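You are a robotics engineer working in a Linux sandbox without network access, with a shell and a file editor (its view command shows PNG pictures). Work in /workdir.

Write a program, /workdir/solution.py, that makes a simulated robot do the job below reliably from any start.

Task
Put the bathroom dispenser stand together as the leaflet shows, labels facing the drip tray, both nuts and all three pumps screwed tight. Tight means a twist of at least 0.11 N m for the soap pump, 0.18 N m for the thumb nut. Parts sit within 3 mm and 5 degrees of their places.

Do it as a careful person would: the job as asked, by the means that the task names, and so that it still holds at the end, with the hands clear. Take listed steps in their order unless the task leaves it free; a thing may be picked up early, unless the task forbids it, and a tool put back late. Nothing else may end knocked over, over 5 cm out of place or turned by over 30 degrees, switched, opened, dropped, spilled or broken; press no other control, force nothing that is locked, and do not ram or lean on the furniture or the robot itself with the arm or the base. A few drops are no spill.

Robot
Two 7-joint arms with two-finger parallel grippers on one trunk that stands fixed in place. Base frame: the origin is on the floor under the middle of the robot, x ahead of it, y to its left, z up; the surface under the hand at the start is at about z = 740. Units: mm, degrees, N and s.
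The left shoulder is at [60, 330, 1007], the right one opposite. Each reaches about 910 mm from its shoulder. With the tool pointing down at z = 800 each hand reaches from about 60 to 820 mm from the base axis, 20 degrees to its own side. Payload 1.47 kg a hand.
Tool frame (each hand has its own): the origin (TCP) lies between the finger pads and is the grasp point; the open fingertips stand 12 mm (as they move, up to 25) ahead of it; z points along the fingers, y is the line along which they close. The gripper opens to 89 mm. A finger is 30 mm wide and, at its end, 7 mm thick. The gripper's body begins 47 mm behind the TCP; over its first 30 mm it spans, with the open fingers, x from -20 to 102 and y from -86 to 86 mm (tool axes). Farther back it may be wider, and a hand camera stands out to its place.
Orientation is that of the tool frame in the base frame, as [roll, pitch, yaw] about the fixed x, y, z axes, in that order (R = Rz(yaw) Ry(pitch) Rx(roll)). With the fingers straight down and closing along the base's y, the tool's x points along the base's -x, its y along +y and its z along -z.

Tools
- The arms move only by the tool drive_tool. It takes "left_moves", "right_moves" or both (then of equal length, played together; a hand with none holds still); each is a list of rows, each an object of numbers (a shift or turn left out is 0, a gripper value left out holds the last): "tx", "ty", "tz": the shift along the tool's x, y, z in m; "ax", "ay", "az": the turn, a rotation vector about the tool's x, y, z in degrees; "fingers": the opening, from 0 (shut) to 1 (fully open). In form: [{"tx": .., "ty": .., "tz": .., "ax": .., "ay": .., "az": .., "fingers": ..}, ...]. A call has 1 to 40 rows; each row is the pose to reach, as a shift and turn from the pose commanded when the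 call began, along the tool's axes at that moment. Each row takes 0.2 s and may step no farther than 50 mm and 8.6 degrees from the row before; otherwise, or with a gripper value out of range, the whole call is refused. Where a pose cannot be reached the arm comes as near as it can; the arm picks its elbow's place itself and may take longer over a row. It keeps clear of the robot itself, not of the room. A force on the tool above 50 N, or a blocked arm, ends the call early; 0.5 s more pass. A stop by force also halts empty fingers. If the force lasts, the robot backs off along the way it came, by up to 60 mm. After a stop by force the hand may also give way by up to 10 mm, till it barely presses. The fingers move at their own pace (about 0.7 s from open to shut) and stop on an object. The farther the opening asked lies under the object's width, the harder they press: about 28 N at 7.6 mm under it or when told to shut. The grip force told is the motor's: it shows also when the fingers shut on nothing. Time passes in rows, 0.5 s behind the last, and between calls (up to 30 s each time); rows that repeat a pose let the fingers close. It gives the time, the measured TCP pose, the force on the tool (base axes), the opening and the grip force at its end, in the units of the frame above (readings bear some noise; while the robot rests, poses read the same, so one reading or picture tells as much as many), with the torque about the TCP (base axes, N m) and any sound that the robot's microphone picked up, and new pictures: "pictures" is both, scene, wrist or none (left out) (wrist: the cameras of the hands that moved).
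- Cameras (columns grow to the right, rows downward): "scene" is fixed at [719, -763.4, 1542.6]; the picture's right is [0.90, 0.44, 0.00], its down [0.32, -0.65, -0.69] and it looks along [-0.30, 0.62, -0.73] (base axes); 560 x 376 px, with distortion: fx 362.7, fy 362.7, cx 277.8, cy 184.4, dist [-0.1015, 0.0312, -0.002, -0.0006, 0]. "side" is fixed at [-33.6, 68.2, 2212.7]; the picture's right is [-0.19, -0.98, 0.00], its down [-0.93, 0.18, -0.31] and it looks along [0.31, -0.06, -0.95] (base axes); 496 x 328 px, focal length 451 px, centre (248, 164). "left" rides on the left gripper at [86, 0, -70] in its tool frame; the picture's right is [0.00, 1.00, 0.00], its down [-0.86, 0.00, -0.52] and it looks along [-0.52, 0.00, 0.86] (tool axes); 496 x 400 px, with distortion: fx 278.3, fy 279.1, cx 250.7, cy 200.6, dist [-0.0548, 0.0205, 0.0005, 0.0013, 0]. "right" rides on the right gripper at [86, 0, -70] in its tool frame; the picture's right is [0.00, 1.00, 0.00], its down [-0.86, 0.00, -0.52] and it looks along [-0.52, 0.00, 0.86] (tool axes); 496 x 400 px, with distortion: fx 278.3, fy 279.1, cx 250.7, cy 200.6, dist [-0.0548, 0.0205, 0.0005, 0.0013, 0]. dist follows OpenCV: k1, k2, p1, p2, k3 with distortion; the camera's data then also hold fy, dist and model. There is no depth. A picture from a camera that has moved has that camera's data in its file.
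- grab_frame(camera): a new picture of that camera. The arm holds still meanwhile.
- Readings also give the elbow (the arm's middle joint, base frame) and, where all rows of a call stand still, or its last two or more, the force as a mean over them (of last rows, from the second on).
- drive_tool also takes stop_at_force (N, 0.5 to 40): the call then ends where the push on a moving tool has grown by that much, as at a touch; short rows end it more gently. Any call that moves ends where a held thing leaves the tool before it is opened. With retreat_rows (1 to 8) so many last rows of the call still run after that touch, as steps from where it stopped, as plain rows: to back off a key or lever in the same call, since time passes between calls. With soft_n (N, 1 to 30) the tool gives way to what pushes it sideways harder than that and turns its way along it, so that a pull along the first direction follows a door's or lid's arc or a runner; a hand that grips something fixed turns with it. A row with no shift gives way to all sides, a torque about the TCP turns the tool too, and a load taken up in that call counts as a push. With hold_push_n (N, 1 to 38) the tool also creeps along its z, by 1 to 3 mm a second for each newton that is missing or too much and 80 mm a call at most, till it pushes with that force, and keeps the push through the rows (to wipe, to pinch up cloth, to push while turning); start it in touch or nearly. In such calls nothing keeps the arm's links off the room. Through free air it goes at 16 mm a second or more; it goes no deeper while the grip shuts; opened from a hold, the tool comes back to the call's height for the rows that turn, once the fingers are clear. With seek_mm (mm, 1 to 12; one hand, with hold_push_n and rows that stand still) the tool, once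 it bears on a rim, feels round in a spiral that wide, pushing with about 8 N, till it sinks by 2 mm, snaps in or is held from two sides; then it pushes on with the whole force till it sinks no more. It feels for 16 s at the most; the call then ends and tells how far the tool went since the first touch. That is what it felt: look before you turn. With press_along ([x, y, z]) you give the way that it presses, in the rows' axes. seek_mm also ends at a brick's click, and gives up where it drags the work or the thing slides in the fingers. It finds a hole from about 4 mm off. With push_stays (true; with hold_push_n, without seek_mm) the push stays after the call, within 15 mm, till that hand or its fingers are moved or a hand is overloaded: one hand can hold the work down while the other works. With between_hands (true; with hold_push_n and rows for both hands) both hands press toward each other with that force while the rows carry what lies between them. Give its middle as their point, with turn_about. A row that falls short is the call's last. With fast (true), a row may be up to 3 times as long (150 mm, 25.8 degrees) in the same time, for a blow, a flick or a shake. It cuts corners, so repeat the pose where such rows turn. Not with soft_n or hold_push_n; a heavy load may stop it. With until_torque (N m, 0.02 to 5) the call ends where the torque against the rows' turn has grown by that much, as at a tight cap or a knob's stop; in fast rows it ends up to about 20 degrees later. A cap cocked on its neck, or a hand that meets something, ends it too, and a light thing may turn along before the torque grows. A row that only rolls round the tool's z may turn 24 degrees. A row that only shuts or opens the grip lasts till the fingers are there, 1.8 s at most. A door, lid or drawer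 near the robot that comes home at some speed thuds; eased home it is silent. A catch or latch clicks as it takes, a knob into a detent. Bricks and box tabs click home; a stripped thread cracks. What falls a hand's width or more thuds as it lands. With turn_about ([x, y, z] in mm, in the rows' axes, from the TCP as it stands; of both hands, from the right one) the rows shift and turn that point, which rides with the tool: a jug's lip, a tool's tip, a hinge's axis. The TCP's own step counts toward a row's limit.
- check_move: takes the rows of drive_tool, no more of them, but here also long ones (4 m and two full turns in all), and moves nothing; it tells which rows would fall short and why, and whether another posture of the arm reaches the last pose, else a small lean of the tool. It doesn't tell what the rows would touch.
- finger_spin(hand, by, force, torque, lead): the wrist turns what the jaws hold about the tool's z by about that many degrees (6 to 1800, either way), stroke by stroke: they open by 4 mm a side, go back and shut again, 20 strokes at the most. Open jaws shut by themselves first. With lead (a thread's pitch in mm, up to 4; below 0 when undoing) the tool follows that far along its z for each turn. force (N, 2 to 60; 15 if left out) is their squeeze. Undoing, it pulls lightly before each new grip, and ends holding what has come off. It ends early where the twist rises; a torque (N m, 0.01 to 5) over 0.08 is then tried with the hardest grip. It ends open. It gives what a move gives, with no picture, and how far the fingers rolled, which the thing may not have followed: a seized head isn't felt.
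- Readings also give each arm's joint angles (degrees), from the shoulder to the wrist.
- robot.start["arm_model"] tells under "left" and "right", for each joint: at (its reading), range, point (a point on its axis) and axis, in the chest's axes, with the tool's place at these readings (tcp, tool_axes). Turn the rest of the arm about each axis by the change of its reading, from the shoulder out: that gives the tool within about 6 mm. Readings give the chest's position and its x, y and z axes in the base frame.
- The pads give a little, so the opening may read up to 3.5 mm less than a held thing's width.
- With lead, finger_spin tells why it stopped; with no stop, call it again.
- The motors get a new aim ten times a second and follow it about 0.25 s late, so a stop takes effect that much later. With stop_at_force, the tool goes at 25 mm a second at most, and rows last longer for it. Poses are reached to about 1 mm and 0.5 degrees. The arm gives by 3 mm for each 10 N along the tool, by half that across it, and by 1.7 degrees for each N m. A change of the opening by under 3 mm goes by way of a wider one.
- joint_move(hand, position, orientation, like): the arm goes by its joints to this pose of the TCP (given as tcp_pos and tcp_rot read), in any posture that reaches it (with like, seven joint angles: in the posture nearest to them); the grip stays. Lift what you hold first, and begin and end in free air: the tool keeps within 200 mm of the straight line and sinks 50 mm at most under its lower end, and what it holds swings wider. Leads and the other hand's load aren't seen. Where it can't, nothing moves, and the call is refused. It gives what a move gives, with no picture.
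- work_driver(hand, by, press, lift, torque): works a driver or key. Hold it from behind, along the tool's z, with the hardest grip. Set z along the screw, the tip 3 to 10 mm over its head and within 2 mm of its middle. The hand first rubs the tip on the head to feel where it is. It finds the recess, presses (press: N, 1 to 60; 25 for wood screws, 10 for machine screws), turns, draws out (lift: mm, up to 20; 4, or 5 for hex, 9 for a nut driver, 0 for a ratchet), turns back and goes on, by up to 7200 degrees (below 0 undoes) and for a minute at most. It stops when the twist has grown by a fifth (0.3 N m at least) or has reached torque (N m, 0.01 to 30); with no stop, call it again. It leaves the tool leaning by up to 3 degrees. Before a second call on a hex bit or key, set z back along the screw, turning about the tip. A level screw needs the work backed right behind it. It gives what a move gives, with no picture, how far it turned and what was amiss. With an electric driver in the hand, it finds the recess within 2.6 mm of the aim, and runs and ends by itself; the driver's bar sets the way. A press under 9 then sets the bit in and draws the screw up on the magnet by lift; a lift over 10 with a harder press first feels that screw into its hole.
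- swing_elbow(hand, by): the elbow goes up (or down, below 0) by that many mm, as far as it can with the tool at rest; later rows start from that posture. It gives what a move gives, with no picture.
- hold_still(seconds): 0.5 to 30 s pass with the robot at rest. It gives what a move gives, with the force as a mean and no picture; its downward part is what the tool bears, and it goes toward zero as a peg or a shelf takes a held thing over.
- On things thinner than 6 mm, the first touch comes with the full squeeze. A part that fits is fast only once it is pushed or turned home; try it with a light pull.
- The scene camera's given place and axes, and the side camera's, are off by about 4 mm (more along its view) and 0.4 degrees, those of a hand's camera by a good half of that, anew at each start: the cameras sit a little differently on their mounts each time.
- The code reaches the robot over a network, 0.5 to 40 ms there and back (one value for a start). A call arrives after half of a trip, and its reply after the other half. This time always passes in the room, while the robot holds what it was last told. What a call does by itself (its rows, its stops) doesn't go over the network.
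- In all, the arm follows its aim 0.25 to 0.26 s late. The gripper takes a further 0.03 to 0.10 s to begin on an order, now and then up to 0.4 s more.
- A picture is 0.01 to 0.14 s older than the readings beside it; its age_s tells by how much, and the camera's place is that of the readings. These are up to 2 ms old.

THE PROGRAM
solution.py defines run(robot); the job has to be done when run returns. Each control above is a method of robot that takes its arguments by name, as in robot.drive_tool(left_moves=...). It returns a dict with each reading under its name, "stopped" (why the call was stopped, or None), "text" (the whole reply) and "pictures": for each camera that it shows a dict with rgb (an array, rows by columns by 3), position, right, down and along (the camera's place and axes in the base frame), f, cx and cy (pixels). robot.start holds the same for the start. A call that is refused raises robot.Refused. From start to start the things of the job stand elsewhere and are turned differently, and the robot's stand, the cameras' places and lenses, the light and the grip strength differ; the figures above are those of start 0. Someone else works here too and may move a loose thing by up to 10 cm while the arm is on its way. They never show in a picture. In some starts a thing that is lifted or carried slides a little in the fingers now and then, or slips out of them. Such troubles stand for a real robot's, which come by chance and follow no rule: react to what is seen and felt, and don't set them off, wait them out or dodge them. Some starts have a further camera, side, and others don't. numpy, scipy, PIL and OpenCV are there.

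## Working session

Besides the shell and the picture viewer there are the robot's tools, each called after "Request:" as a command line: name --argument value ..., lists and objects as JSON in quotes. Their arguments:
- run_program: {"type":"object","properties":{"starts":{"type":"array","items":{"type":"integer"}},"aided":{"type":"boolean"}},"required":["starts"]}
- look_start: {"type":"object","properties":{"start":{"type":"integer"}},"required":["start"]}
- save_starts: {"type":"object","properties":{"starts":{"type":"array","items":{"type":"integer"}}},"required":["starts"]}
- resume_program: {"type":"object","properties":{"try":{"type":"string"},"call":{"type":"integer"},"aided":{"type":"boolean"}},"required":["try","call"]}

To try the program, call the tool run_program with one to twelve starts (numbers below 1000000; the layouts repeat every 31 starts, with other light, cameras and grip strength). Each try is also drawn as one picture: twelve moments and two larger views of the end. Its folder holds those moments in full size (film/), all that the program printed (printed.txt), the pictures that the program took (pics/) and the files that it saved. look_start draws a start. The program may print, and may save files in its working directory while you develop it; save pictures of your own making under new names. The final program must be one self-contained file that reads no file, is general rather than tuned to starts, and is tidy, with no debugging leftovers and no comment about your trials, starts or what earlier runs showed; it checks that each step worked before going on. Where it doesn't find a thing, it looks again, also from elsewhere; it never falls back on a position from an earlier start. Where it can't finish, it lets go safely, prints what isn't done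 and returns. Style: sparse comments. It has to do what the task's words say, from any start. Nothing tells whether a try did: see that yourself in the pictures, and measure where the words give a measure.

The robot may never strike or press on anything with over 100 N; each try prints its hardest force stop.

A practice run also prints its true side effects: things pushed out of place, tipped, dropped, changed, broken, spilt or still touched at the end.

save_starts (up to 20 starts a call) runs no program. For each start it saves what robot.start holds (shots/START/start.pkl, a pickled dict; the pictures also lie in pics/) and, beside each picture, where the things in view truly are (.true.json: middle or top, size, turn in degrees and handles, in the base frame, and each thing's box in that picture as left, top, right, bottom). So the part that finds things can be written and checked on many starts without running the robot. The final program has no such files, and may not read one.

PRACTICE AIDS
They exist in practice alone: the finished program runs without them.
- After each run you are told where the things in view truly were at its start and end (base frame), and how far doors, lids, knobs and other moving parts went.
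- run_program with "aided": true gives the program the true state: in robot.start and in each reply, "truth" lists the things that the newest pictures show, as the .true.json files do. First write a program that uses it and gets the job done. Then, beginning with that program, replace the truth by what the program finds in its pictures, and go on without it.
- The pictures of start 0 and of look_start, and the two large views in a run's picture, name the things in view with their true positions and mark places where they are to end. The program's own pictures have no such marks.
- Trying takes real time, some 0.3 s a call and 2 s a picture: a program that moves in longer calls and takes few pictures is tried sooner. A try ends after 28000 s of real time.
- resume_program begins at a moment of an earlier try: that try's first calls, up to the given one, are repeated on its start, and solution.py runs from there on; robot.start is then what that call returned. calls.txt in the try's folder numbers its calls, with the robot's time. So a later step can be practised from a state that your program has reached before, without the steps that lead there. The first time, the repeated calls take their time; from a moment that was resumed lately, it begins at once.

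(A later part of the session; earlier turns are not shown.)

```bash
cd /workdir; cat src/p2_parts.py src/p4_arm.py
```

```text
# ---------------------------------------------------------------- the things
# Each stands on its own z = 0. On the stand, x runs from the first bottle to the last
# and -y points to the tray. A bottle's label and a pump's spout also look along -y.
# A hold is: a point between the pads, the way they close, the width, how far past it the tips may go, and a cost.

PLATE, ROW, TRAY_ROW, POST_TOP, STUD_TOP, BOTTLE_TOP, BAR_TOP = 12.0, 22.0, -31.0, 108.0, 126.0, 117.0, 6.0
SOCKETS, POSTS = (-70.0, 0.0, 70.0), (-126.0, 126.0)


class Stand(Thing):
    name, colour, period, mistaken_for, loose = "stand", "steel", 360, [turn(z=180)], False
    solids = ([Box(142, 55, (0, PLATE), fillet=4.5), Socket(95, (TRAY_ROW - 21, TRAY_ROW + 21), (PLATE, 15), edges=False)]
              + [Socket((x - 26.5, x + 26.5), (ROW - 26.5, ROW + 26.5), (PLATE, 33), edges=False) for x in SOCKETS]
              + [Cylinder(6.9, (PLATE, POST_TOP), x, ROW) for x in POSTS]
              + [Cylinder(3.1, (POST_TOP, STUD_TOP), x, ROW) for x in POSTS])
    marks = ([Patch((0, TRAY_ROW, 14), (93.2, 0, 0), (0, 19.4, 0))]
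             + [Patch((x, ROW, 33.2), (24.7, 0, 0), (0, 24.7, 0)) for x in SOCKETS])
    probes = [("steel", lattice((-95, -45, -25, 25, 45, 95), (5, 22, 39), (30,))),
              ("steel", lattice(SOCKETS, (ROW - 25, ROW + 25), (30,))),
              ("steel", np.r_[lattice((-120, -60, 0, 60, 120), (-53,), (10,)), lattice((-141, 141), (-30, 30), (10,))]),
              ("plain", np.r_[lattice((-120, 120), (-25,), (10,)), lattice((-155, 155), (-30,), (0,)),
                              lattice((-100, -30, 30, 100), (-70, 72), (0,))])]


class Bottle(Thing):
    period, mistaken_for, rests = 90, [turn(z=30), turn(z=-30)], [np.eye(4), shift(0, 50, 21.6) @ turn(x=90)]
    solids = [Box(21.6, 21.6, (0, 94.7), fillet=3), Cylinder(10.7, (94.7, BOTTLE_TOP))]
    marks = [Ring(7.6, BOTTLE_TOP, tone=-1)]
    pitches, highest, yaw_step = range(0, 121, 12), 42, 15
    rolled = [turn_about((0, 0, 51), y=flip) @ turn(z=roll) for flip in (0, 180) for roll in (0, 30, -30)][1:]
    holds = [((0, 0, z), way, 43.5, (14, 6), cost) for z, cost in ((76, 0), (55, 1)) for way in np.eye(3)[:2]]

    def __init__(self, name="bottle", colour="cream", pose=None):
        super().__init__(pose)
        self.name, self.colour, self.label_found = name, colour, False
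        self.probes = [(colour, 16 * circle(8) + 90 * UP), (colour, np.r_[14 * circle(4) + 12 * UP, 14 * circle(4) + 50 * UP])]
        if colour == "cream":
            self.probes += [("white", 15 * circle(8) + 92 * UP), ("not cream", 42 * circle(8) + 92 * UP)]

    @property
    def set_downs(self):
        return self.rests[:1] if self.pose[2, 2] > 0.9 else self.rests


class Bar(Thing):
    name, colour, rests = "lock bar", "brass", [shift(z=14), np.eye(4)]
    solids = [Box(140, 19, (0, BAR_TOP), fillet=0.1)]
    marks = [Ring(12.2, BAR_TOP, x) for x in SOCKETS] + [Ring(4.3, BAR_TOP, x) for x in POSTS]
    probes = [("brass", lattice((-135, -105, -35, 35, 105, 135), (-14, 14), (5,))),
              ("plain", lattice((-152, 152), (-12, 12), (0,)))]
    mistaken_for, pitches, highest = [shift(x) for x in (-12, 12)], range(0, 33, 4), 132
    rolled = mistaken_for + [turn_about((0, 0, 3), x=roll) for roll in (-45, -20, 20, 45, 90)]
    holds = [((x, 0, 3), (0, 1, 0), 38, (4, 2), abs(x) / 30) for x in (0, -35, 35)]


class Tray(Thing):
    name, colour = "drip tray", "dark"
    solids = [Box(89.6, 16.2, (0, 15.5), tone=-1, fillet=1.2, hollow=2)]
    marks = [Patch((0, 0, 16), (87.6, 0, 0), (0, 14.6, 0), -1)] + [
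        Line((x + 1.1 * s, -10, 13), (x + 1.1 * s, 10, 13), (s, 0, 0), 1) for x in range(-75, 76, 10) for s in (-1, 1)]
    probes = [("dark", lattice(np.linspace(-84, 84, 8), (-12, 12), (10,)))]
    mistaken_for, pitches, highest = [shift(x) for x in (-20, -10, 10, 20)], range(0, 43, 6), 84
    rolled = mistaken_for[1:3] + [turn_about((0, 0, 8), x=roll) for roll in (-90, -50, -25, 25, 50, 90, 180)]
    holds = [((x, 0, 13), (0, 1, 0), 34, (5, 3), abs(x) / 40) for x in (0, -25, 25, -50, 50)]


class Nut(Thing):
    name, colour, period, sure, yaw_step = "thumb nut", "dark", 1, 0.45, 30
    solids, marks = [Cylinder(13, (4.7, 17.4)), Cylinder(7.8, (0, 4.7), tone=-1)], [Ring(3.6, 0, tone=-1)]
    probes = [("dark", 9 * circle(8) + 15 * UP), ("light", 22 * circle(8) + 10 * UP)]
    holds = [((0, 0, 10.5), way, 26.3, (6, 3, -1), 0) for way in circle(24)[:12]]
    pitches, highest, spine = (0, 45, 90), 132, np.outer((0, 17), UP)
    rolled = [turn_about((0, 0, 10), x=tilt * x, y=tilt * y)
              for tilt, count in ((45, 6), (90, 8), (135, 6), (180, 1)) for x, y, _ in circle(count)]

    @property
    def set_downs(self):
        """Upside down, it is righted by way of its side."""
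        return [shift(z=13) @ turn(x=90)] if self.pose[2, 2] < -0.6 else self.rests


class Pump(Thing):
    name, colour, period, sure = "soap pump", "dark", 360, 0.4
    rests = ([shift(z=z) @ turn(x=tilt) @ shift(z=-70) for z, tilt in ((15.5, 102), (16, 90), (18, 76), (28, 102))]
             + [turn(x=15), shift(z=100) @ turn(x=180)])
    solids = [Cylinder(15.7, (62.2, 78), tone=-1), Cylinder(11.4, (87, 100.2), tone=-1),
              Cylinder(4, (78, 87), edges=False), Cylinder(2.2, (0.6, 62.2), tone=1),
              Box(3.1, (-34, -9), (93.2, 99.4), tone=-1, fillet=2.9)]
    probes = [("dark", np.r_[11 * circle(4) + 70 * UP, 6 * circle(4) + 93 * UP]),
              ("tube", lattice((0,), (0,), (6, 14, 22, 30, 38, 46)))]
    set_downs = [rests[0] @ turn(z=78), rests[0] @ turn(z=-78)]
    pitches, highest, spine, yaw_step = range(0, 181, 12), 132, np.outer((62, 100), UP), 7.5
    holds = [((0, 0, z), way, *more) for way in circle(24)[:12] for z, *more in (
        (70, 31.6, (8, 4, 1), 0), (75, 31.6, (8, 4), 0.5), (93.5, 22.8, (5, 1), 3), (45, 4.4, (6,), 5), (15, 4.4, (6,), 6))]


class Holder(Thing):
    name, colour, loose = "pump holder", "wood", False
    solids = [Box(115, 35, (0, 12)), Box(115, 22, (62, 78)), Box((-115, -103), 22, (12, 62)), Box((103, 115), 22, (12, 62))]
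    marks = [Ring(3, 78, x, tone=-1) for x in (-75, 0, 75)]
    probes = [("wood", lattice(np.linspace(-110, 110, 5), (-17, 17), (75,))),
              ("wood", lattice((-105, 0, 105), (-28, 28), (10,)))]


class Rest(Thing):
    name, colour, loose = "bar rest", "wood", False
    solids = [Box(84, 8, (0, 6), edges=False)] + [Box((x - 6, x + 6), 30, (0, 14), edges=False) for x in (-90, 90)]


class Leaflet(Thing):
    name, colour, loose, period = "leaflet", "white", False, 360
    rests = [shift(z=5) @ turn(x=60)]
    solids = [Box(210, (-4, 297), (-150, 0), edges=False)]
    marks = [Patch((0, 148.5, 0), (210, 0, 0), (0, 148.5, 0), 1)]
    probes = [("white", lattice(np.linspace(-195, 195, 8), (12, 35), (0,))),
              ("white", lattice((-200, 200), (80, 140, 200, 280), (0,))),
              ("steel", lattice((-150, -50, 50, 150), (50, 65, 165, 180), (0,))),
              ("plain", lattice(np.linspace(-195, 195, 8), (-14,), (12,)))]


def finger_reach(opening):
    """How far the fingertips stand ahead of the TCP."""
    return np.sqrt(55 ** 2 - (opening / 2 - 9) ** 2) - 30


def finger_hulls(opening):
    tip, y = finger_reach(opening), opening / 2
    hulls = [lattice((-16, 15), (y - 0.5, y + 6.5), (tip - 45, tip - 0.5)),
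             lattice((-9, 9), (y, y + 13), (tip - 45, tip - 12)),
             np.vstack([lattice((-17, 17), (y, y + 19), (tip - 38, tip - 52)),
                        lattice((-17, 17), (8, 54 + 0.38 * opening), (-45,))])]
    return [hull * [1, side, 1] for hull in hulls for side in (-1, 1)]


class ShutFingers(Thing):
    solids = [Box(1, 1, 1, edges=False)]
    marks = [line for s in (-1, 1) for line in (
        Line((15, 2 * s, 22.8), (15, 5.4 * s, 22.8), UP, -1), Line((15, 6.1 * s, 22), (15, 6.1 * s, 12), (0, s, 0), -1),
        Line((8.6, 8 * s, 11.8), (8.6, 12 * s, 11.8), UP, -1),
        Line((8.6, 12.8 * s, 11), (8.6, 12.8 * s, -3), (0, s, 0), -1))]


# ---------------------------------------------------------------- arms

FELL_SHORT = "the hand fell short"


def about(axis, point, angles):
    """Poses that turn about a line, one for each angle."""
    poses = np.tile(np.eye(4), (len(angles), 1, 1))
    poses[:, :3, :3] = Rotation.from_rotvec(np.outer(angles, axis), degrees=True).as_matrix()
    poses[:, :3, 3] = point - poses[:, :3, :3] @ point
    return poses


def signed_angle(a, b, axis):
    return np.degrees(np.arctan2(np.sum(np.cross(a, b) * axis, -1), np.sum(a * b, -1)))


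class Chain:
    """An arm's kinematics. Its postures keep the elbow up, in the plane of shoulder and wrist."""

    def __init__(self, model, chest):
        self.limits = np.array(model["range"], float)
        self.axes, self.points = unit(model["axis"]) @ chest[:3, :3].T, apply(chest, model["point"])
        self.tool = chest @ frame(aimed(model["tool_axes"][2], model["tool_axes"][0]), model["tcp"])
        links = self.links(-np.array([model["at"]]))[0]
        self.axes = np.einsum("kij,kj->ki", links[:, :3, :3], self.axes)
        self.points = np.einsum("kij,kj->ki", links[:, :3, :3], self.points) + links[:, :3, 3]
        self.tool, self.shoulder = links[6] @ self.tool, self.points[1]

    def links(self, joints):
        steps = [about(*joint) for joint in zip(self.axes, self.points, np.transpose(joints))]
        return np.stack(list(itertools.accumulate(steps, np.matmul)), 1)

    def forward(self, joints):
        return self.links(joints)[:, 6] @ self.tool

    def reaching(self, wrist):
        """Azimuth, upper arm's rise and forearm's rise that bring the wrist here, and the reach left over."""
        upper, fore = (d[0] + 1j * d[2] for d in (self.points[3] - self.shoulder, self.points[5] - self.points[3]))
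        d = wrist - self.shoulder
        span = norm(d[..., :2]) + 1j * d[..., 2]
        cosine = (abs(upper) ** 2 + abs(span) ** 2 - abs(fore) ** 2) / (2 * abs(upper) * abs(span))
        elbow = abs(upper) * np.exp(1j * (np.angle(span) + np.arccos(np.clip(cosine, -1, 1))))
        spare = abs(upper) + abs(fore) - abs(span)
        return np.arctan2(d[..., 1], d[..., 0]), np.angle(elbow / upper), np.angle((span - elbow) / fore), spare

    def solve(self, poses, near=None, spare=6):
        """Joint angles for each pose; NaN where it is out of reach."""
        def wrist(moves):
            point = moves[..., :3, :3] @ self.points[5] + moves[..., :3, 3]
            azimuth, upper, fore, left = self.reaching(point)
            rise = fore + np.arctan2(self.axes[4, 2], self.axes[4, 0])
            forearm = np.stack([np.cos(rise) * np.cos(azimuth), np.cos(rise) * np.sin(azimuth), np.sin(rise)], -1)
            return azimuth, upper, fore, left, forearm, moves[..., :3, :3] @ self.axes[5]

        moves = np.reshape(poses, (-1, 4, 4)) @ inverse(self.tool)
        rolls = np.linspace(*self.limits[6] + [4, -4], 58)
        *_, forearm, hinge = wrist(moves[:, None] @ about(self.axes[6], self.points[6], -rolls))
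        skew = np.sum(forearm * hinge, -1)
        rows, cols = np.nonzero(skew[:, :-1] * skew[:, 1:] < 0)
        result = np.full((len(moves), 7), np.nan)
        if not len(rows):
            return result
        roll = rolls[cols] + (rolls[1] - rolls[0]) * skew[rows, cols] / (skew[rows, cols] - skew[rows, cols + 1])
        azimuth, upper, fore, left, forearm, hinge = wrist(moves[rows] @ about(self.axes[6], self.points[6], -roll))
        level = np.c_[-np.sin(azimuth), np.cos(azimuth), 0 * azimuth] * self.axes[5, 1]
        ahead = moves[rows, :3, :3] @ self.axes[6]
        joints = np.c_[np.degrees(azimuth) * self.axes[0, 2], -np.degrees(upper) * self.axes[1, 1], 0 * roll,
                       np.degrees(upper - fore) * self.axes[3, 1], signed_angle(level, hinge, forearm),
                       signed_angle(forearm * (self.axes[4] @ self.axes[6]), ahead, hinge), roll]
        joints[:, 3] = (joints[:, 3] + 90) % 360 - 90
        good = (left > spare) & np.all((joints > self.limits[:, 0] + 4) & (joints < self.limits[:, 1] - 4), 1)
        if near is None:
            cost = np.abs(joints[:, 4])
        else:
            cost = np.abs(joints - np.broadcast_to(near, result.shape)[rows]).max(1)
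        order = np.argsort(-cost[good])
        result[rows[good][order]] = joints[good][order]
        return result


class Arm:
    """One arm's readings and moves. Its aim is the pose last commanded."""

    def __init__(self, robot, state, side):
        self.robot, self.state, self.side = robot, state, side
        self.outward = 1 if side == "left" else -1
        chest = frame(np.transpose(state["chest axes"]), state["chest position"])
        self.chain = Chain(state["arm_model"][side], chest)
        self.mount, self.aim, self.asked, self.held = np.zeros(6), self.pose, self.opening, None

    def reading(self, name):
        return np.array(self.state[f"{self.side}_{name}"], float)

    @property
    def pose(self):
        return frame(Rotation.from_euler("xyz", self.reading("tcp_rot"), degrees=True).as_matrix(),
                     self.reading("tcp_pos"))

    @property
    def joints(self):
        return self.reading("joint angles")

    @property
    def posture(self):
        """The joint angles that the chain gives for the aim."""
        joints = self.chain.solve(self.aim, self.joints, spare=0)[0]
        return joints if np.abs(joints - self.joints).max() < 90 else self.joints

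    @property
    def opening(self):
        return float(self.reading("grip_width"))

    @property
    def empty(self):
        return self.opening < 2

    @property
    def wound(self):
        """The last joint's angle, counted clockwise as seen from behind the hand."""
        return self.joints[6] * np.sign(self.chain.axes[6] @ self.chain.tool[:3, 2])

    def call(self, name, **arguments):
        try:
            reply = getattr(self.robot, name)(**arguments)
        except self.robot.Refused as refusal:
            raise Trouble(f"the {self.side} arm refused {name}: {refusal}") from refusal
        self.state.update(reply)
        return reply

    def look(self, table_from):
        picture = self.call("grab_frame", camera=self.side)["pictures"][self.side]
        return View(picture, self.mount, self.pose, self.opening, table_from)

    def send(self, twists, **options):
        rows = [dict(zip(("tx", "ty", "tz", "ax", "ay", "az"), (twist / np.repeat([1000, 1], 3)).tolist()),
                     fingers=float(np.clip(self.asked / OPEN, 0, 1))) for twist in np.array(twists, float)]
        return self.call("drive_tool", **{f"{self.side}_moves": rows}, **options)["stopped"]

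    @property
    def lag(self):
        """How far the hand is from its aim, beyond what the force on it explains."""
        return norm((self.aim - self.pose)[:3, 3]) - 0.3 * norm(self.reading("ft_force"))

    def drive(self, twists, **options):
        """Sends rows of shift and turn from the aim; gives the reason if it was stopped."""
        stopped = self.send(twists, **options)
        self.aim = self.aim @ shift(*twists[-1][:3]) @ turn(*twists[-1][3:])
        if not stopped and "hold_push_n" not in options and self.lag > 4:
            stopped = self.send([np.zeros(6)])
        if not stopped and "hold_push_n" not in options:
            stopped = FELL_SHORT if self.lag > 15 or norm(rotation_between(self.aim, self.pose)) > 8 else None
        if stopped or "hold_push_n" in options or self.lag > 4:
            self.aim = self.pose
        if self.held and self.empty:
            raise Trouble(f"the {self.held.name} slipped out")
        return stopped

    def follow(self, poses, **options):
        for first in range(0, len(poses), 40):
            steps = [inverse(self.aim) @ pose for pose in poses[first:first + 40]]
            stopped = self.drive([np.r_[step[:3, 3], rotation_between(np.eye(4), step)] for step in steps], **options)
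            if stopped:
                return stopped
        return None

    def line(self, goal, step=25, **options):
        far, angle = norm(goal[:3, 3] - self.aim[:3, 3]), norm(rotation_between(self.aim, goal))
        count = int(max(far / step, angle / min(8, step))) + 1
        return self.follow([blend(self.aim, goal, (i + 1) / count) for i in range(count)], **options)

    def slide(self, way, **options):
        return self.line(shift(*way) @ self.aim, **options)

    def line_up(self, goal, within=0.6, angle=0.4, **options):
        """Corrects what the readings show to be left of the way to the goal. Small moves overshoot."""
        for attempt in range(5):
            offset, askew = (goal - self.pose)[:3, 3], rotation_between(self.pose, goal)
            askew *= norm(askew) > angle and attempt < 2
            if norm(offset * [1, 1, 0.3]) < within and not askew.any():
                break
            offset *= np.interp(norm(offset), (1.5, 3), (0.7, 1))
            stopped = self.line(nudged(self.aim, np.r_[offset, askew]), **options)
            if stopped or norm(self.reading("ft_force")[:2]) > 4:
                return stopped
        return None

    def raise_elbow(self):
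        if abs(self.joints[2]) > 35:
            self.call("swing_elbow", hand=self.side, by=300)

    def travel(self, path, room):
        """Drives the tool along the poses that these postures give, slowly where there is little room."""
        poses = self.chain.forward(path)
        turns = Rotation.from_matrix(poses[1:, :3, :3] @ np.swapaxes(poses[:-1, :3, :3], 1, 2)).magnitude()
        rows = np.max([norm(np.diff(poses[:, :3, 3], axis=0)) / 47, np.degrees(turns) / 8.1,
                       np.abs(np.diff(path, axis=0)).max(1) / 11], 0)
        room = ndimage.minimum_filter1d(np.r_[10, room[1:-1], 10], 7)
        done = np.r_[0, np.cumsum(rows * np.interp(room[1:], (8, 30), (2.2, 1)) + 1e-6)]
        marks = np.linspace(0, done[-1], int(done[-1]) + 2)[1:]
        return self.follow(self.chain.forward(np.transpose([np.interp(marks, done, angles) for angles in path.T])))

    def roll(self, angle, step=23.5, **options):
        count = int(abs(angle) / step) + 1
        return self.drive([(0, 0, 0, 0, 0, angle * (i + 1) / count) for i in range(count)], **options)

    def grip(self, opening):
        self.asked = opening
        self.drive([np.zeros(6)])
        return self.opening

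    def jump(self, joints):
        goal = self.chain.forward(joints[None])[0]
        angles = Rotation.from_matrix(goal[:3, :3]).as_euler("xyz", degrees=True)
        stopped = self.call("joint_move", hand=self.side, position=goal[:3, 3].tolist(),
                            orientation=angles.tolist(), like=joints.tolist())["stopped"]
        self.aim = self.pose if stopped else goal
        return stopped
```

```bash
cd /workdir; cat tools/lg.sh; cat src/x_debug.py; ls runs/028_start105 | head -20; cat runs/028_start105/printed.txt | head -30
```

```text
#!/bin/bash
# lg.sh run from to [grep -v pattern]
awk -v a=$2 -v b=$3 '$1>=a && $1<=b' /workdir/runs/$1*/log.txt | grep -v "known\|${4:-zzzz}" | sed -e 's/  */ /g; s/\[ /[/g; s/ \]/]/g; s/stopped in row \([0-9]*\) ([a-z]* hand): /STOP\1 /; s/; the commanded pose is now the measured one//; s/{.stop_at_force.: /{f/; s/drive/d/; s/ tilt0.0//; s/press_along[^]]*]//; s/-0\.\([] ]\)/0\1/g; s/\([0-9]\)\.\([] ]\)/\1\2/g; s/hold_push_n/hp/; s/until_torque/ut/; s/the force on the tool//' | cut -c1-${W:-210}


# ================================================================ development logging
import pickle, time, traceback, sys
np.set_printoptions(suppress=True,linewidth=200,precision=1)
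_LOG=open('log.txt','w'); _D={'n':0,'job':None,'depth':0,'t':0,'truth':[], 'sum':[]}
def _log(*a): print(f"{_D['n']:4d} {_D['t']:6.1f}"+' '*(1+_D['depth']),*a,file=_LOG,flush=True)
_call=Arm.call
def _c(self,name,**k):
    _D['n']+=1
    try: o=_call(self,name,**k)
    except Trouble as e: _D['n']-=1; _log('REFUSED',e); raise
    _D['t']=o.get('time_s',_D['t'])
    if 'truth' in o and name=='grab_frame': _D['truth']=o['truth']
    if name!='grab_frame':
        rows=k.get(self.side+'_moves',[]); opt={a:b for a,b in k.items() if not a.endswith('_moves') and a not in('position','orientation','like','hand')}
        extra=[l for l in o['text'].split('\n') if l and not l.startswith(('time_s','left_','right_','chest','left joints','right joints','truth'))]
        last=np.array([rows[-1][a]*m for a,m in zip(('tx','ty','tz','ax','ay','az'),[1e3]*3+[1]*3)]) if rows else ''
        _log(f"> {self.side[0]} {name[:5]}{len(rows)} {last} {opt or ''} @{self.pose[:3,3]} q{self.joints.round().astype(int)} F{self.reading('ft_force')} T{self.state[self.side+'_torque']} w{self.opening}",*extra)
    return o
Arm.call=_c
_look=Arm.look
def _l(self,*a):
    v=_look(self,*a); j=_D['job']; v.n=_D['n']; _log('look',self.side,v.eye)
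    pickle.dump(dict(n=_D['n'],side=self.side,tool=self.pose,opening=self.opening,table_from=a[0],mount=self.mount.copy(),truth=_D['truth'],
        poses=[(t.name,t.pose,t.fitted) for t in j.things],held=j.held and j.things.index(j.held),lost=[i for i,t in enumerate(j.things) if t.pose is None],stack=[f.name for f in traceback.extract_stack() if f.name not in ('g','_l','_i')][-6:]),open('looks.pkl','ab'))
    return v
Arm.look=_l
def _desc(t):
    if t.pose is None: return t.name+' None'
    s=f"{t.name} {t.middle} yaw{yaw_of(t.pose):.1f} tilt{angle_between(t.pose[:3,2],UP):.1f}"
    c=[u for u in _D['truth'] if t.name in u['name']]
    if c:
        u=min(c,key=lambda u:norm(u['centre']-t.middle)); s+=f" | true {u['centre']} {u['yaw']} {u['tilt']} err{t.middle-u['centre']}"
    return s
def _show(x):
    if isinstance(x,Thing): return _desc(x)
    if isinstance(x,Pick): return f"pick({x.arm.side} w{x.grasp.width} at{x.grasp.pose[:3,3]} z{x.grasp.pose[:3,2]} lift{x.lift})"
    if isinstance(x,Grasp): return f"grasp({x.pose[:3,3]} z{np.round(x.pose[:3,2],2).tolist()})"
    if isinstance(x,Place): return f"place({x.target.poses[x.index][:3,3]} base={x.target.base and x.target.base.name})"
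    if isinstance(x,(bool,np.bool_,int,str)): return str(x)
    if isinstance(x,(float,np.floating)): return f'{x:.2f}'
    return ''
def _wrap(cls,name,enter=True):
    f=getattr(cls,name)
    def g(self,*a,**k):
        if enter: _log(name,*filter(None,map(_show,a)))
        _D['depth']+=1; t0=time.process_time()
        try: r=f(self,*a,**k)
        except Trouble as e: _D['depth']-=1; _log('!!',name,e); raise
        _D['depth']-=1; t0=time.process_time()-t0
        _log('=',name,_show(r),*[_show(x) for x in (a[:1] if name!='in_hand' else [self.held]) if isinstance(x,Thing)],(self.held.local-inverse(a[0].pose))[:3,3] if name=='in_hand' else '',f'cpu{t0:.0f}' if t0>2 else ''); return r
    setattr(cls,name,g)
for _n in 'take put screw lower tighten hunt bring install fasten draw_stand_near read_label make_sure get_bearings measure_stand set_aside aim_spout inspect nudge review recover'.split(): _wrap(Job,_n)
for _n in 'in_hand confirm spot plan_step check_stand'.split(): _wrap(Job,_n,False)
def _wf(name):
    f=globals()[name]
    def g(t,*a,**k):
        r=f(t,*a,**k); _D[name]=r
        if sys._getframe(1).f_code.co_name in('confirm','in_seat','make_sure','review','put','measure_stand'): _log('   ',name,_show(r),_desc(t) if name in('fit','best_fit','settle_upright') else '')
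        return r
    globals()[name]=g
for _n in 'best_fit fit support settle_upright evidence in_seat'.split(): _wf(_n)
def _timed(name):
    f=getattr(Job,name)
    def g(self,*a):
        n,t=_D['n'],_D['t']
        try: return f(self,*a)
        finally:
            if _D['n']>n: _D['sum'].append(f"{name[0]}{n}:{_D['t']-t:.0f}")
            if name=='get_bearings':
                for x in self.things: _log('known',_desc(x))
                _log('mounts',[np.round(r.mount,2).tolist() for r in self.arms],self.area.tolist())
    setattr(Job,name,g)
for _n in 'get_bearings draw_stand_near install fasten recover'.split(): _timed(_n)
_init=Job.__init__
def _ii(self,r): _init(self,r); _D['job']=self
Job.__init__=_ii
_run=run
def run(robot):
    t0=time.process_time()
    try: _run(robot)
    except Exception: traceback.print_exc(limit=-4); _log(traceback.format_exc())
    print(' '.join(_D['sum']),f"t{_D['t']:.0f} cpu{time.process_time()-t0:.0f}")
calls.txt
film
film.png
log.txt
looks.pkl
pics
printed.txt
solution.py
the shampoo slipped out
the soap pump cannot be taken
the soap pump cannot be taken
the soap pump cannot be taken
the soap pump cannot be taken
Not in place: soap pump, soap pump
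g0:85 d32:45 i53:42 i77:17 r84:43 i106:108 i161:35 i187:33 i206:33 f230:123 f307:160 f398:379 r515:92 f556:142 f648:220 r753:45 f771:149 r838:42 f853:286 t2087 cpu503
```

```bash
cd /workdir; grep -n "nudge\|bring\|fasten\|Trouble\|hunt\|take \|carry" runs/028_start105/log.txt | cut -c1-200 | tail -70
```

```text
1078: 648 1336.9  fasten
1079: 648 1336.9   bring soap pump [ 905.6 -272.1  759.5] yaw-5.8 tilt103.1 | true [908.0, -271.0, 760.0] -24.0 102 err[-2.4 -1.1 -0.5]
1082: 648 1336.9    nudge soap pump [ 905.6 -272.1  759.5] yaw-5.8 tilt103.1 | true [908.0, -271.0, 760.0] -24.0 102 err[-2.4 -1.1 -0.5]
1089: 654 1355.0    = nudge True soap pump None  
1090: 654 1355.0    hunt soap pump None
1127: 682 1412.2    = hunt  soap pump [ 905.  -272.   759.9] yaw-6.6 tilt103.4 | true [908.0, -271.0, 760.0] -24.0 102 err[-3.  -1.  -0.1]  cpu21
1129: 682 1412.2    nudge soap pump [ 905.  -272.   759.9] yaw-6.6 tilt103.4 | true [908.0, -271.0, 760.0] -24.0 102 err[-3.  -1.  -0.1]
1134: 686 1425.2    = nudge True soap pump None  
1135: 686 1425.2    hunt soap pump None
1178: 720 1486.6    = hunt  soap pump [ 905.4 -272.   759.7] yaw-6.6 tilt103.5 | true [908.0, -271.0, 760.0] -24.0 102 err[-2.6 -1.  -0.3]  cpu21
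1180: 720 1486.6    nudge soap pump [ 905.4 -272.   759.7] yaw-6.6 tilt103.5 | true [908.0, -271.0, 760.0] -24.0 102 err[-2.6 -1.  -0.3]
1186: 725 1500.8    = nudge True soap pump None  
1187: 725 1500.8    hunt soap pump None
1224: 753 1557.3    = hunt  soap pump [ 905.  -271.7  760. ] yaw-5.5 tilt103.1 | true [908.0, -271.0, 760.0] -24.0 102 err[-3.  -0.7 -0. ]  cpu20
1226: 753 1557.3    nudge soap pump [ 905.  -271.7  760. ] yaw-5.5 tilt103.1 | true [908.0, -271.0, 760.0] -24.0 102 err[-3.  -0.7 -0. ]
1227: 753 1557.3    = nudge False soap pump [ 905.  -271.7  760. ] yaw-5.5 tilt103.1 | true [908.0, -271.0, 760.0] -24.0 102 err[-3.  -0.7 -0. ]  
1228: 753 1557.3   !! bring the soap pump cannot be taken
1229: 753 1557.3  !! fasten the soap pump cannot be taken
1252: 765 1583.5   hunt soap pump None
1262: 771 1602.1   = hunt  soap pump [ 906.4 -272.2  760.5] yaw-21.2 tilt102.4 | true [908.0, -271.0, 760.0] -24.0 102 err[-1.6 -1.2  0.5]  cpu8
1276: 771 1602.1  fasten
1277: 771 1602.1  = fasten   
1278: 771 1602.1  fasten
1279: 771 1602.1  = fasten   
1280: 771 1602.1  fasten
1281: 771 1602.1  = fasten   
1282: 771 1602.1  fasten
1283: 771 1602.1   bring soap pump [ 906.4 -272.2  760.5] yaw-21.2 tilt102.4 | true [908.0, -271.0, 760.0] -24.0 102 err[-1.6 -1.2  0.5]
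1286: 771 1602.1    nudge soap pump [ 906.4 -272.2  760.5] yaw-21.2 tilt102.4 | true [908.0, -271.0, 760.0] -24.0 102 err[-1.6 -1.2  0.5]
1292: 776 1623.2    = nudge True soap pump None  
1293: 776 1623.2    hunt soap pump None
1330: 804 1679.0    = hunt  soap pump [ 905.5 -271.6  761.2] yaw-24.7 tilt102.5 | true [908.0, -271.0, 760.0] -24.0 102 err[-2.5 -0.6  1.2]  cpu18
1332: 804 1679.0    nudge soap pump [ 905.5 -271.6  761.2] yaw-24.7 tilt102.5 | true [908.0, -271.0, 760.0] -24.0 102 err[-2.5 -0.6  1.2]
1339: 810 1693.6    = nudge True soap pump None  
1340: 810 1693.6    hunt soap pump None
1377: 838 1751.3    = hunt  soap pump [ 904.8 -271.6  760.1] yaw-5.3 tilt103.3 | true [908.0, -271.0, 760.0] -24.0 102 err[-3.2 -0.6  0.1]  cpu17
1379: 838 1751.3    nudge soap pump [ 904.8 -271.6  760.1] yaw-5.3 tilt103.3 | true [908.0, -271.0, 760.0] -24.0 102 err[-3.2 -0.6  0.1]
1380: 838 1751.3    = nudge False soap pump [ 904.8 -271.6  760.1] yaw-5.3 tilt103.3 | true [908.0, -271.0, 760.0] -24.0 102 err[-3.2 -0.6  0.1]  
1381: 838 1751.3   !! bring the soap pump cannot be taken
1382: 838 1751.3  !! fasten the soap pump cannot be taken
1403: 848 1775.7   hunt soap pump None
1412: 853 1793.2   = hunt  soap pump [ 906.3 -271.8  760.1] yaw-20.9 tilt102.4 | true [908.0, -271.0, 760.0] -24.0 102 err[-1.7 -0.8  0.1]  cpu6
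1426: 853 1793.2  fasten
1427: 853 1793.2  = fasten   
1428: 853 1793.2  fasten
1429: 853 1793.2  = fasten   
1430: 853 1793.2  fasten
1431: 853 1793.2  = fasten   
1432: 853 1793.2  fasten
1433: 853 1793.2   bring soap pump [ 906.3 -271.8  760.1] yaw-20.9 tilt102.4 | true [908.0, -271.0, 760.0] -24.0 102 err[-1.7 -0.8  0.1]
1436: 853 1793.2    nudge soap pump [ 906.3 -271.8  760.1] yaw-20.9 tilt102.4 | true [908.0, -271.0, 760.0] -24.0 102 err[-1.7 -0.8  0.1]
1441: 857 1810.8    = nudge True soap pump None  
1442: 857 1810.8    hunt soap pump None
1481: 887 1866.9    = hunt  soap pump [ 905.2 -271.9  759.7] yaw-5.9 tilt103.2 | true [908.0, -271.0, 760.0] -24.0 102 err[-2.8 -0.9 -0.3]  cpu17
1483: 887 1866.9    nudge soap pump [ 905.2 -271.9  759.7] yaw-5.9 tilt103.2 | true [908.0, -271.0, 760.0] -24.0 102 err[-2.8 -0.9 -0.3]
1489: 892 1880.8    = nudge True soap pump None  
1490: 892 1880.8    hunt soap pump None
1527: 920 1939.6    = hunt  soap pump [ 905.6 -272.   761.4] yaw-28.7 tilt103.0 | true [908.0, -271.0, 760.0] -24.0 102 err[-2.4 -1.   1.4]  cpu17
1529: 920 1939.6    nudge soap pump [ 905.6 -272.   761.4] yaw-28.7 tilt103.0 | true [908.0, -271.0, 760.0] -24.0 102 err[-2.4 -1.   1.4]
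1535: 925 1953.2    = nudge True soap pump None  
1536: 925 1953.2    hunt soap pump None
1574: 954 2008.3    = hunt  soap pump [ 905.7 -271.9  761.2] yaw-26.3 tilt102.6 | true [908.0, -271.0, 760.0] -24.0 102 err[-2.3 -0.9  1.2]  cpu17
1576: 954 2008.3    nudge soap pump [ 905.7 -271.9  761.2] yaw-26.3 tilt102.6 | true [908.0, -271.0, 760.0] -24.0 102 err[-2.3 -0.9  1.2]
1582: 959 2022.4    = nudge True soap pump None  
1583: 959 2022.4    hunt soap pump None
1624: 991 2079.3    = hunt  soap pump [ 904.5 -271.9  760.6] yaw-7.1 tilt103.3 | true [908.0, -271.0, 760.0] -24.0 102 err[-3.5 -0.9  0.6]  cpu17
1626: 991 2079.3    nudge soap pump [ 904.5 -271.9  760.6] yaw-7.1 tilt103.3 | true [908.0, -271.0, 760.0] -24.0 102 err[-3.5 -0.9  0.6]
1627: 991 2079.3    = nudge False soap pump [ 904.5 -271.9  760.6] yaw-7.1 tilt103.3 | true [908.0, -271.0, 760.0] -24.0 102 err[-3.5 -0.9  0.6]  
1628: 991 2079.3   !! bring the soap pump cannot be taken
1629: 991 2079.3  !! fasten the soap pump cannot be taken
```

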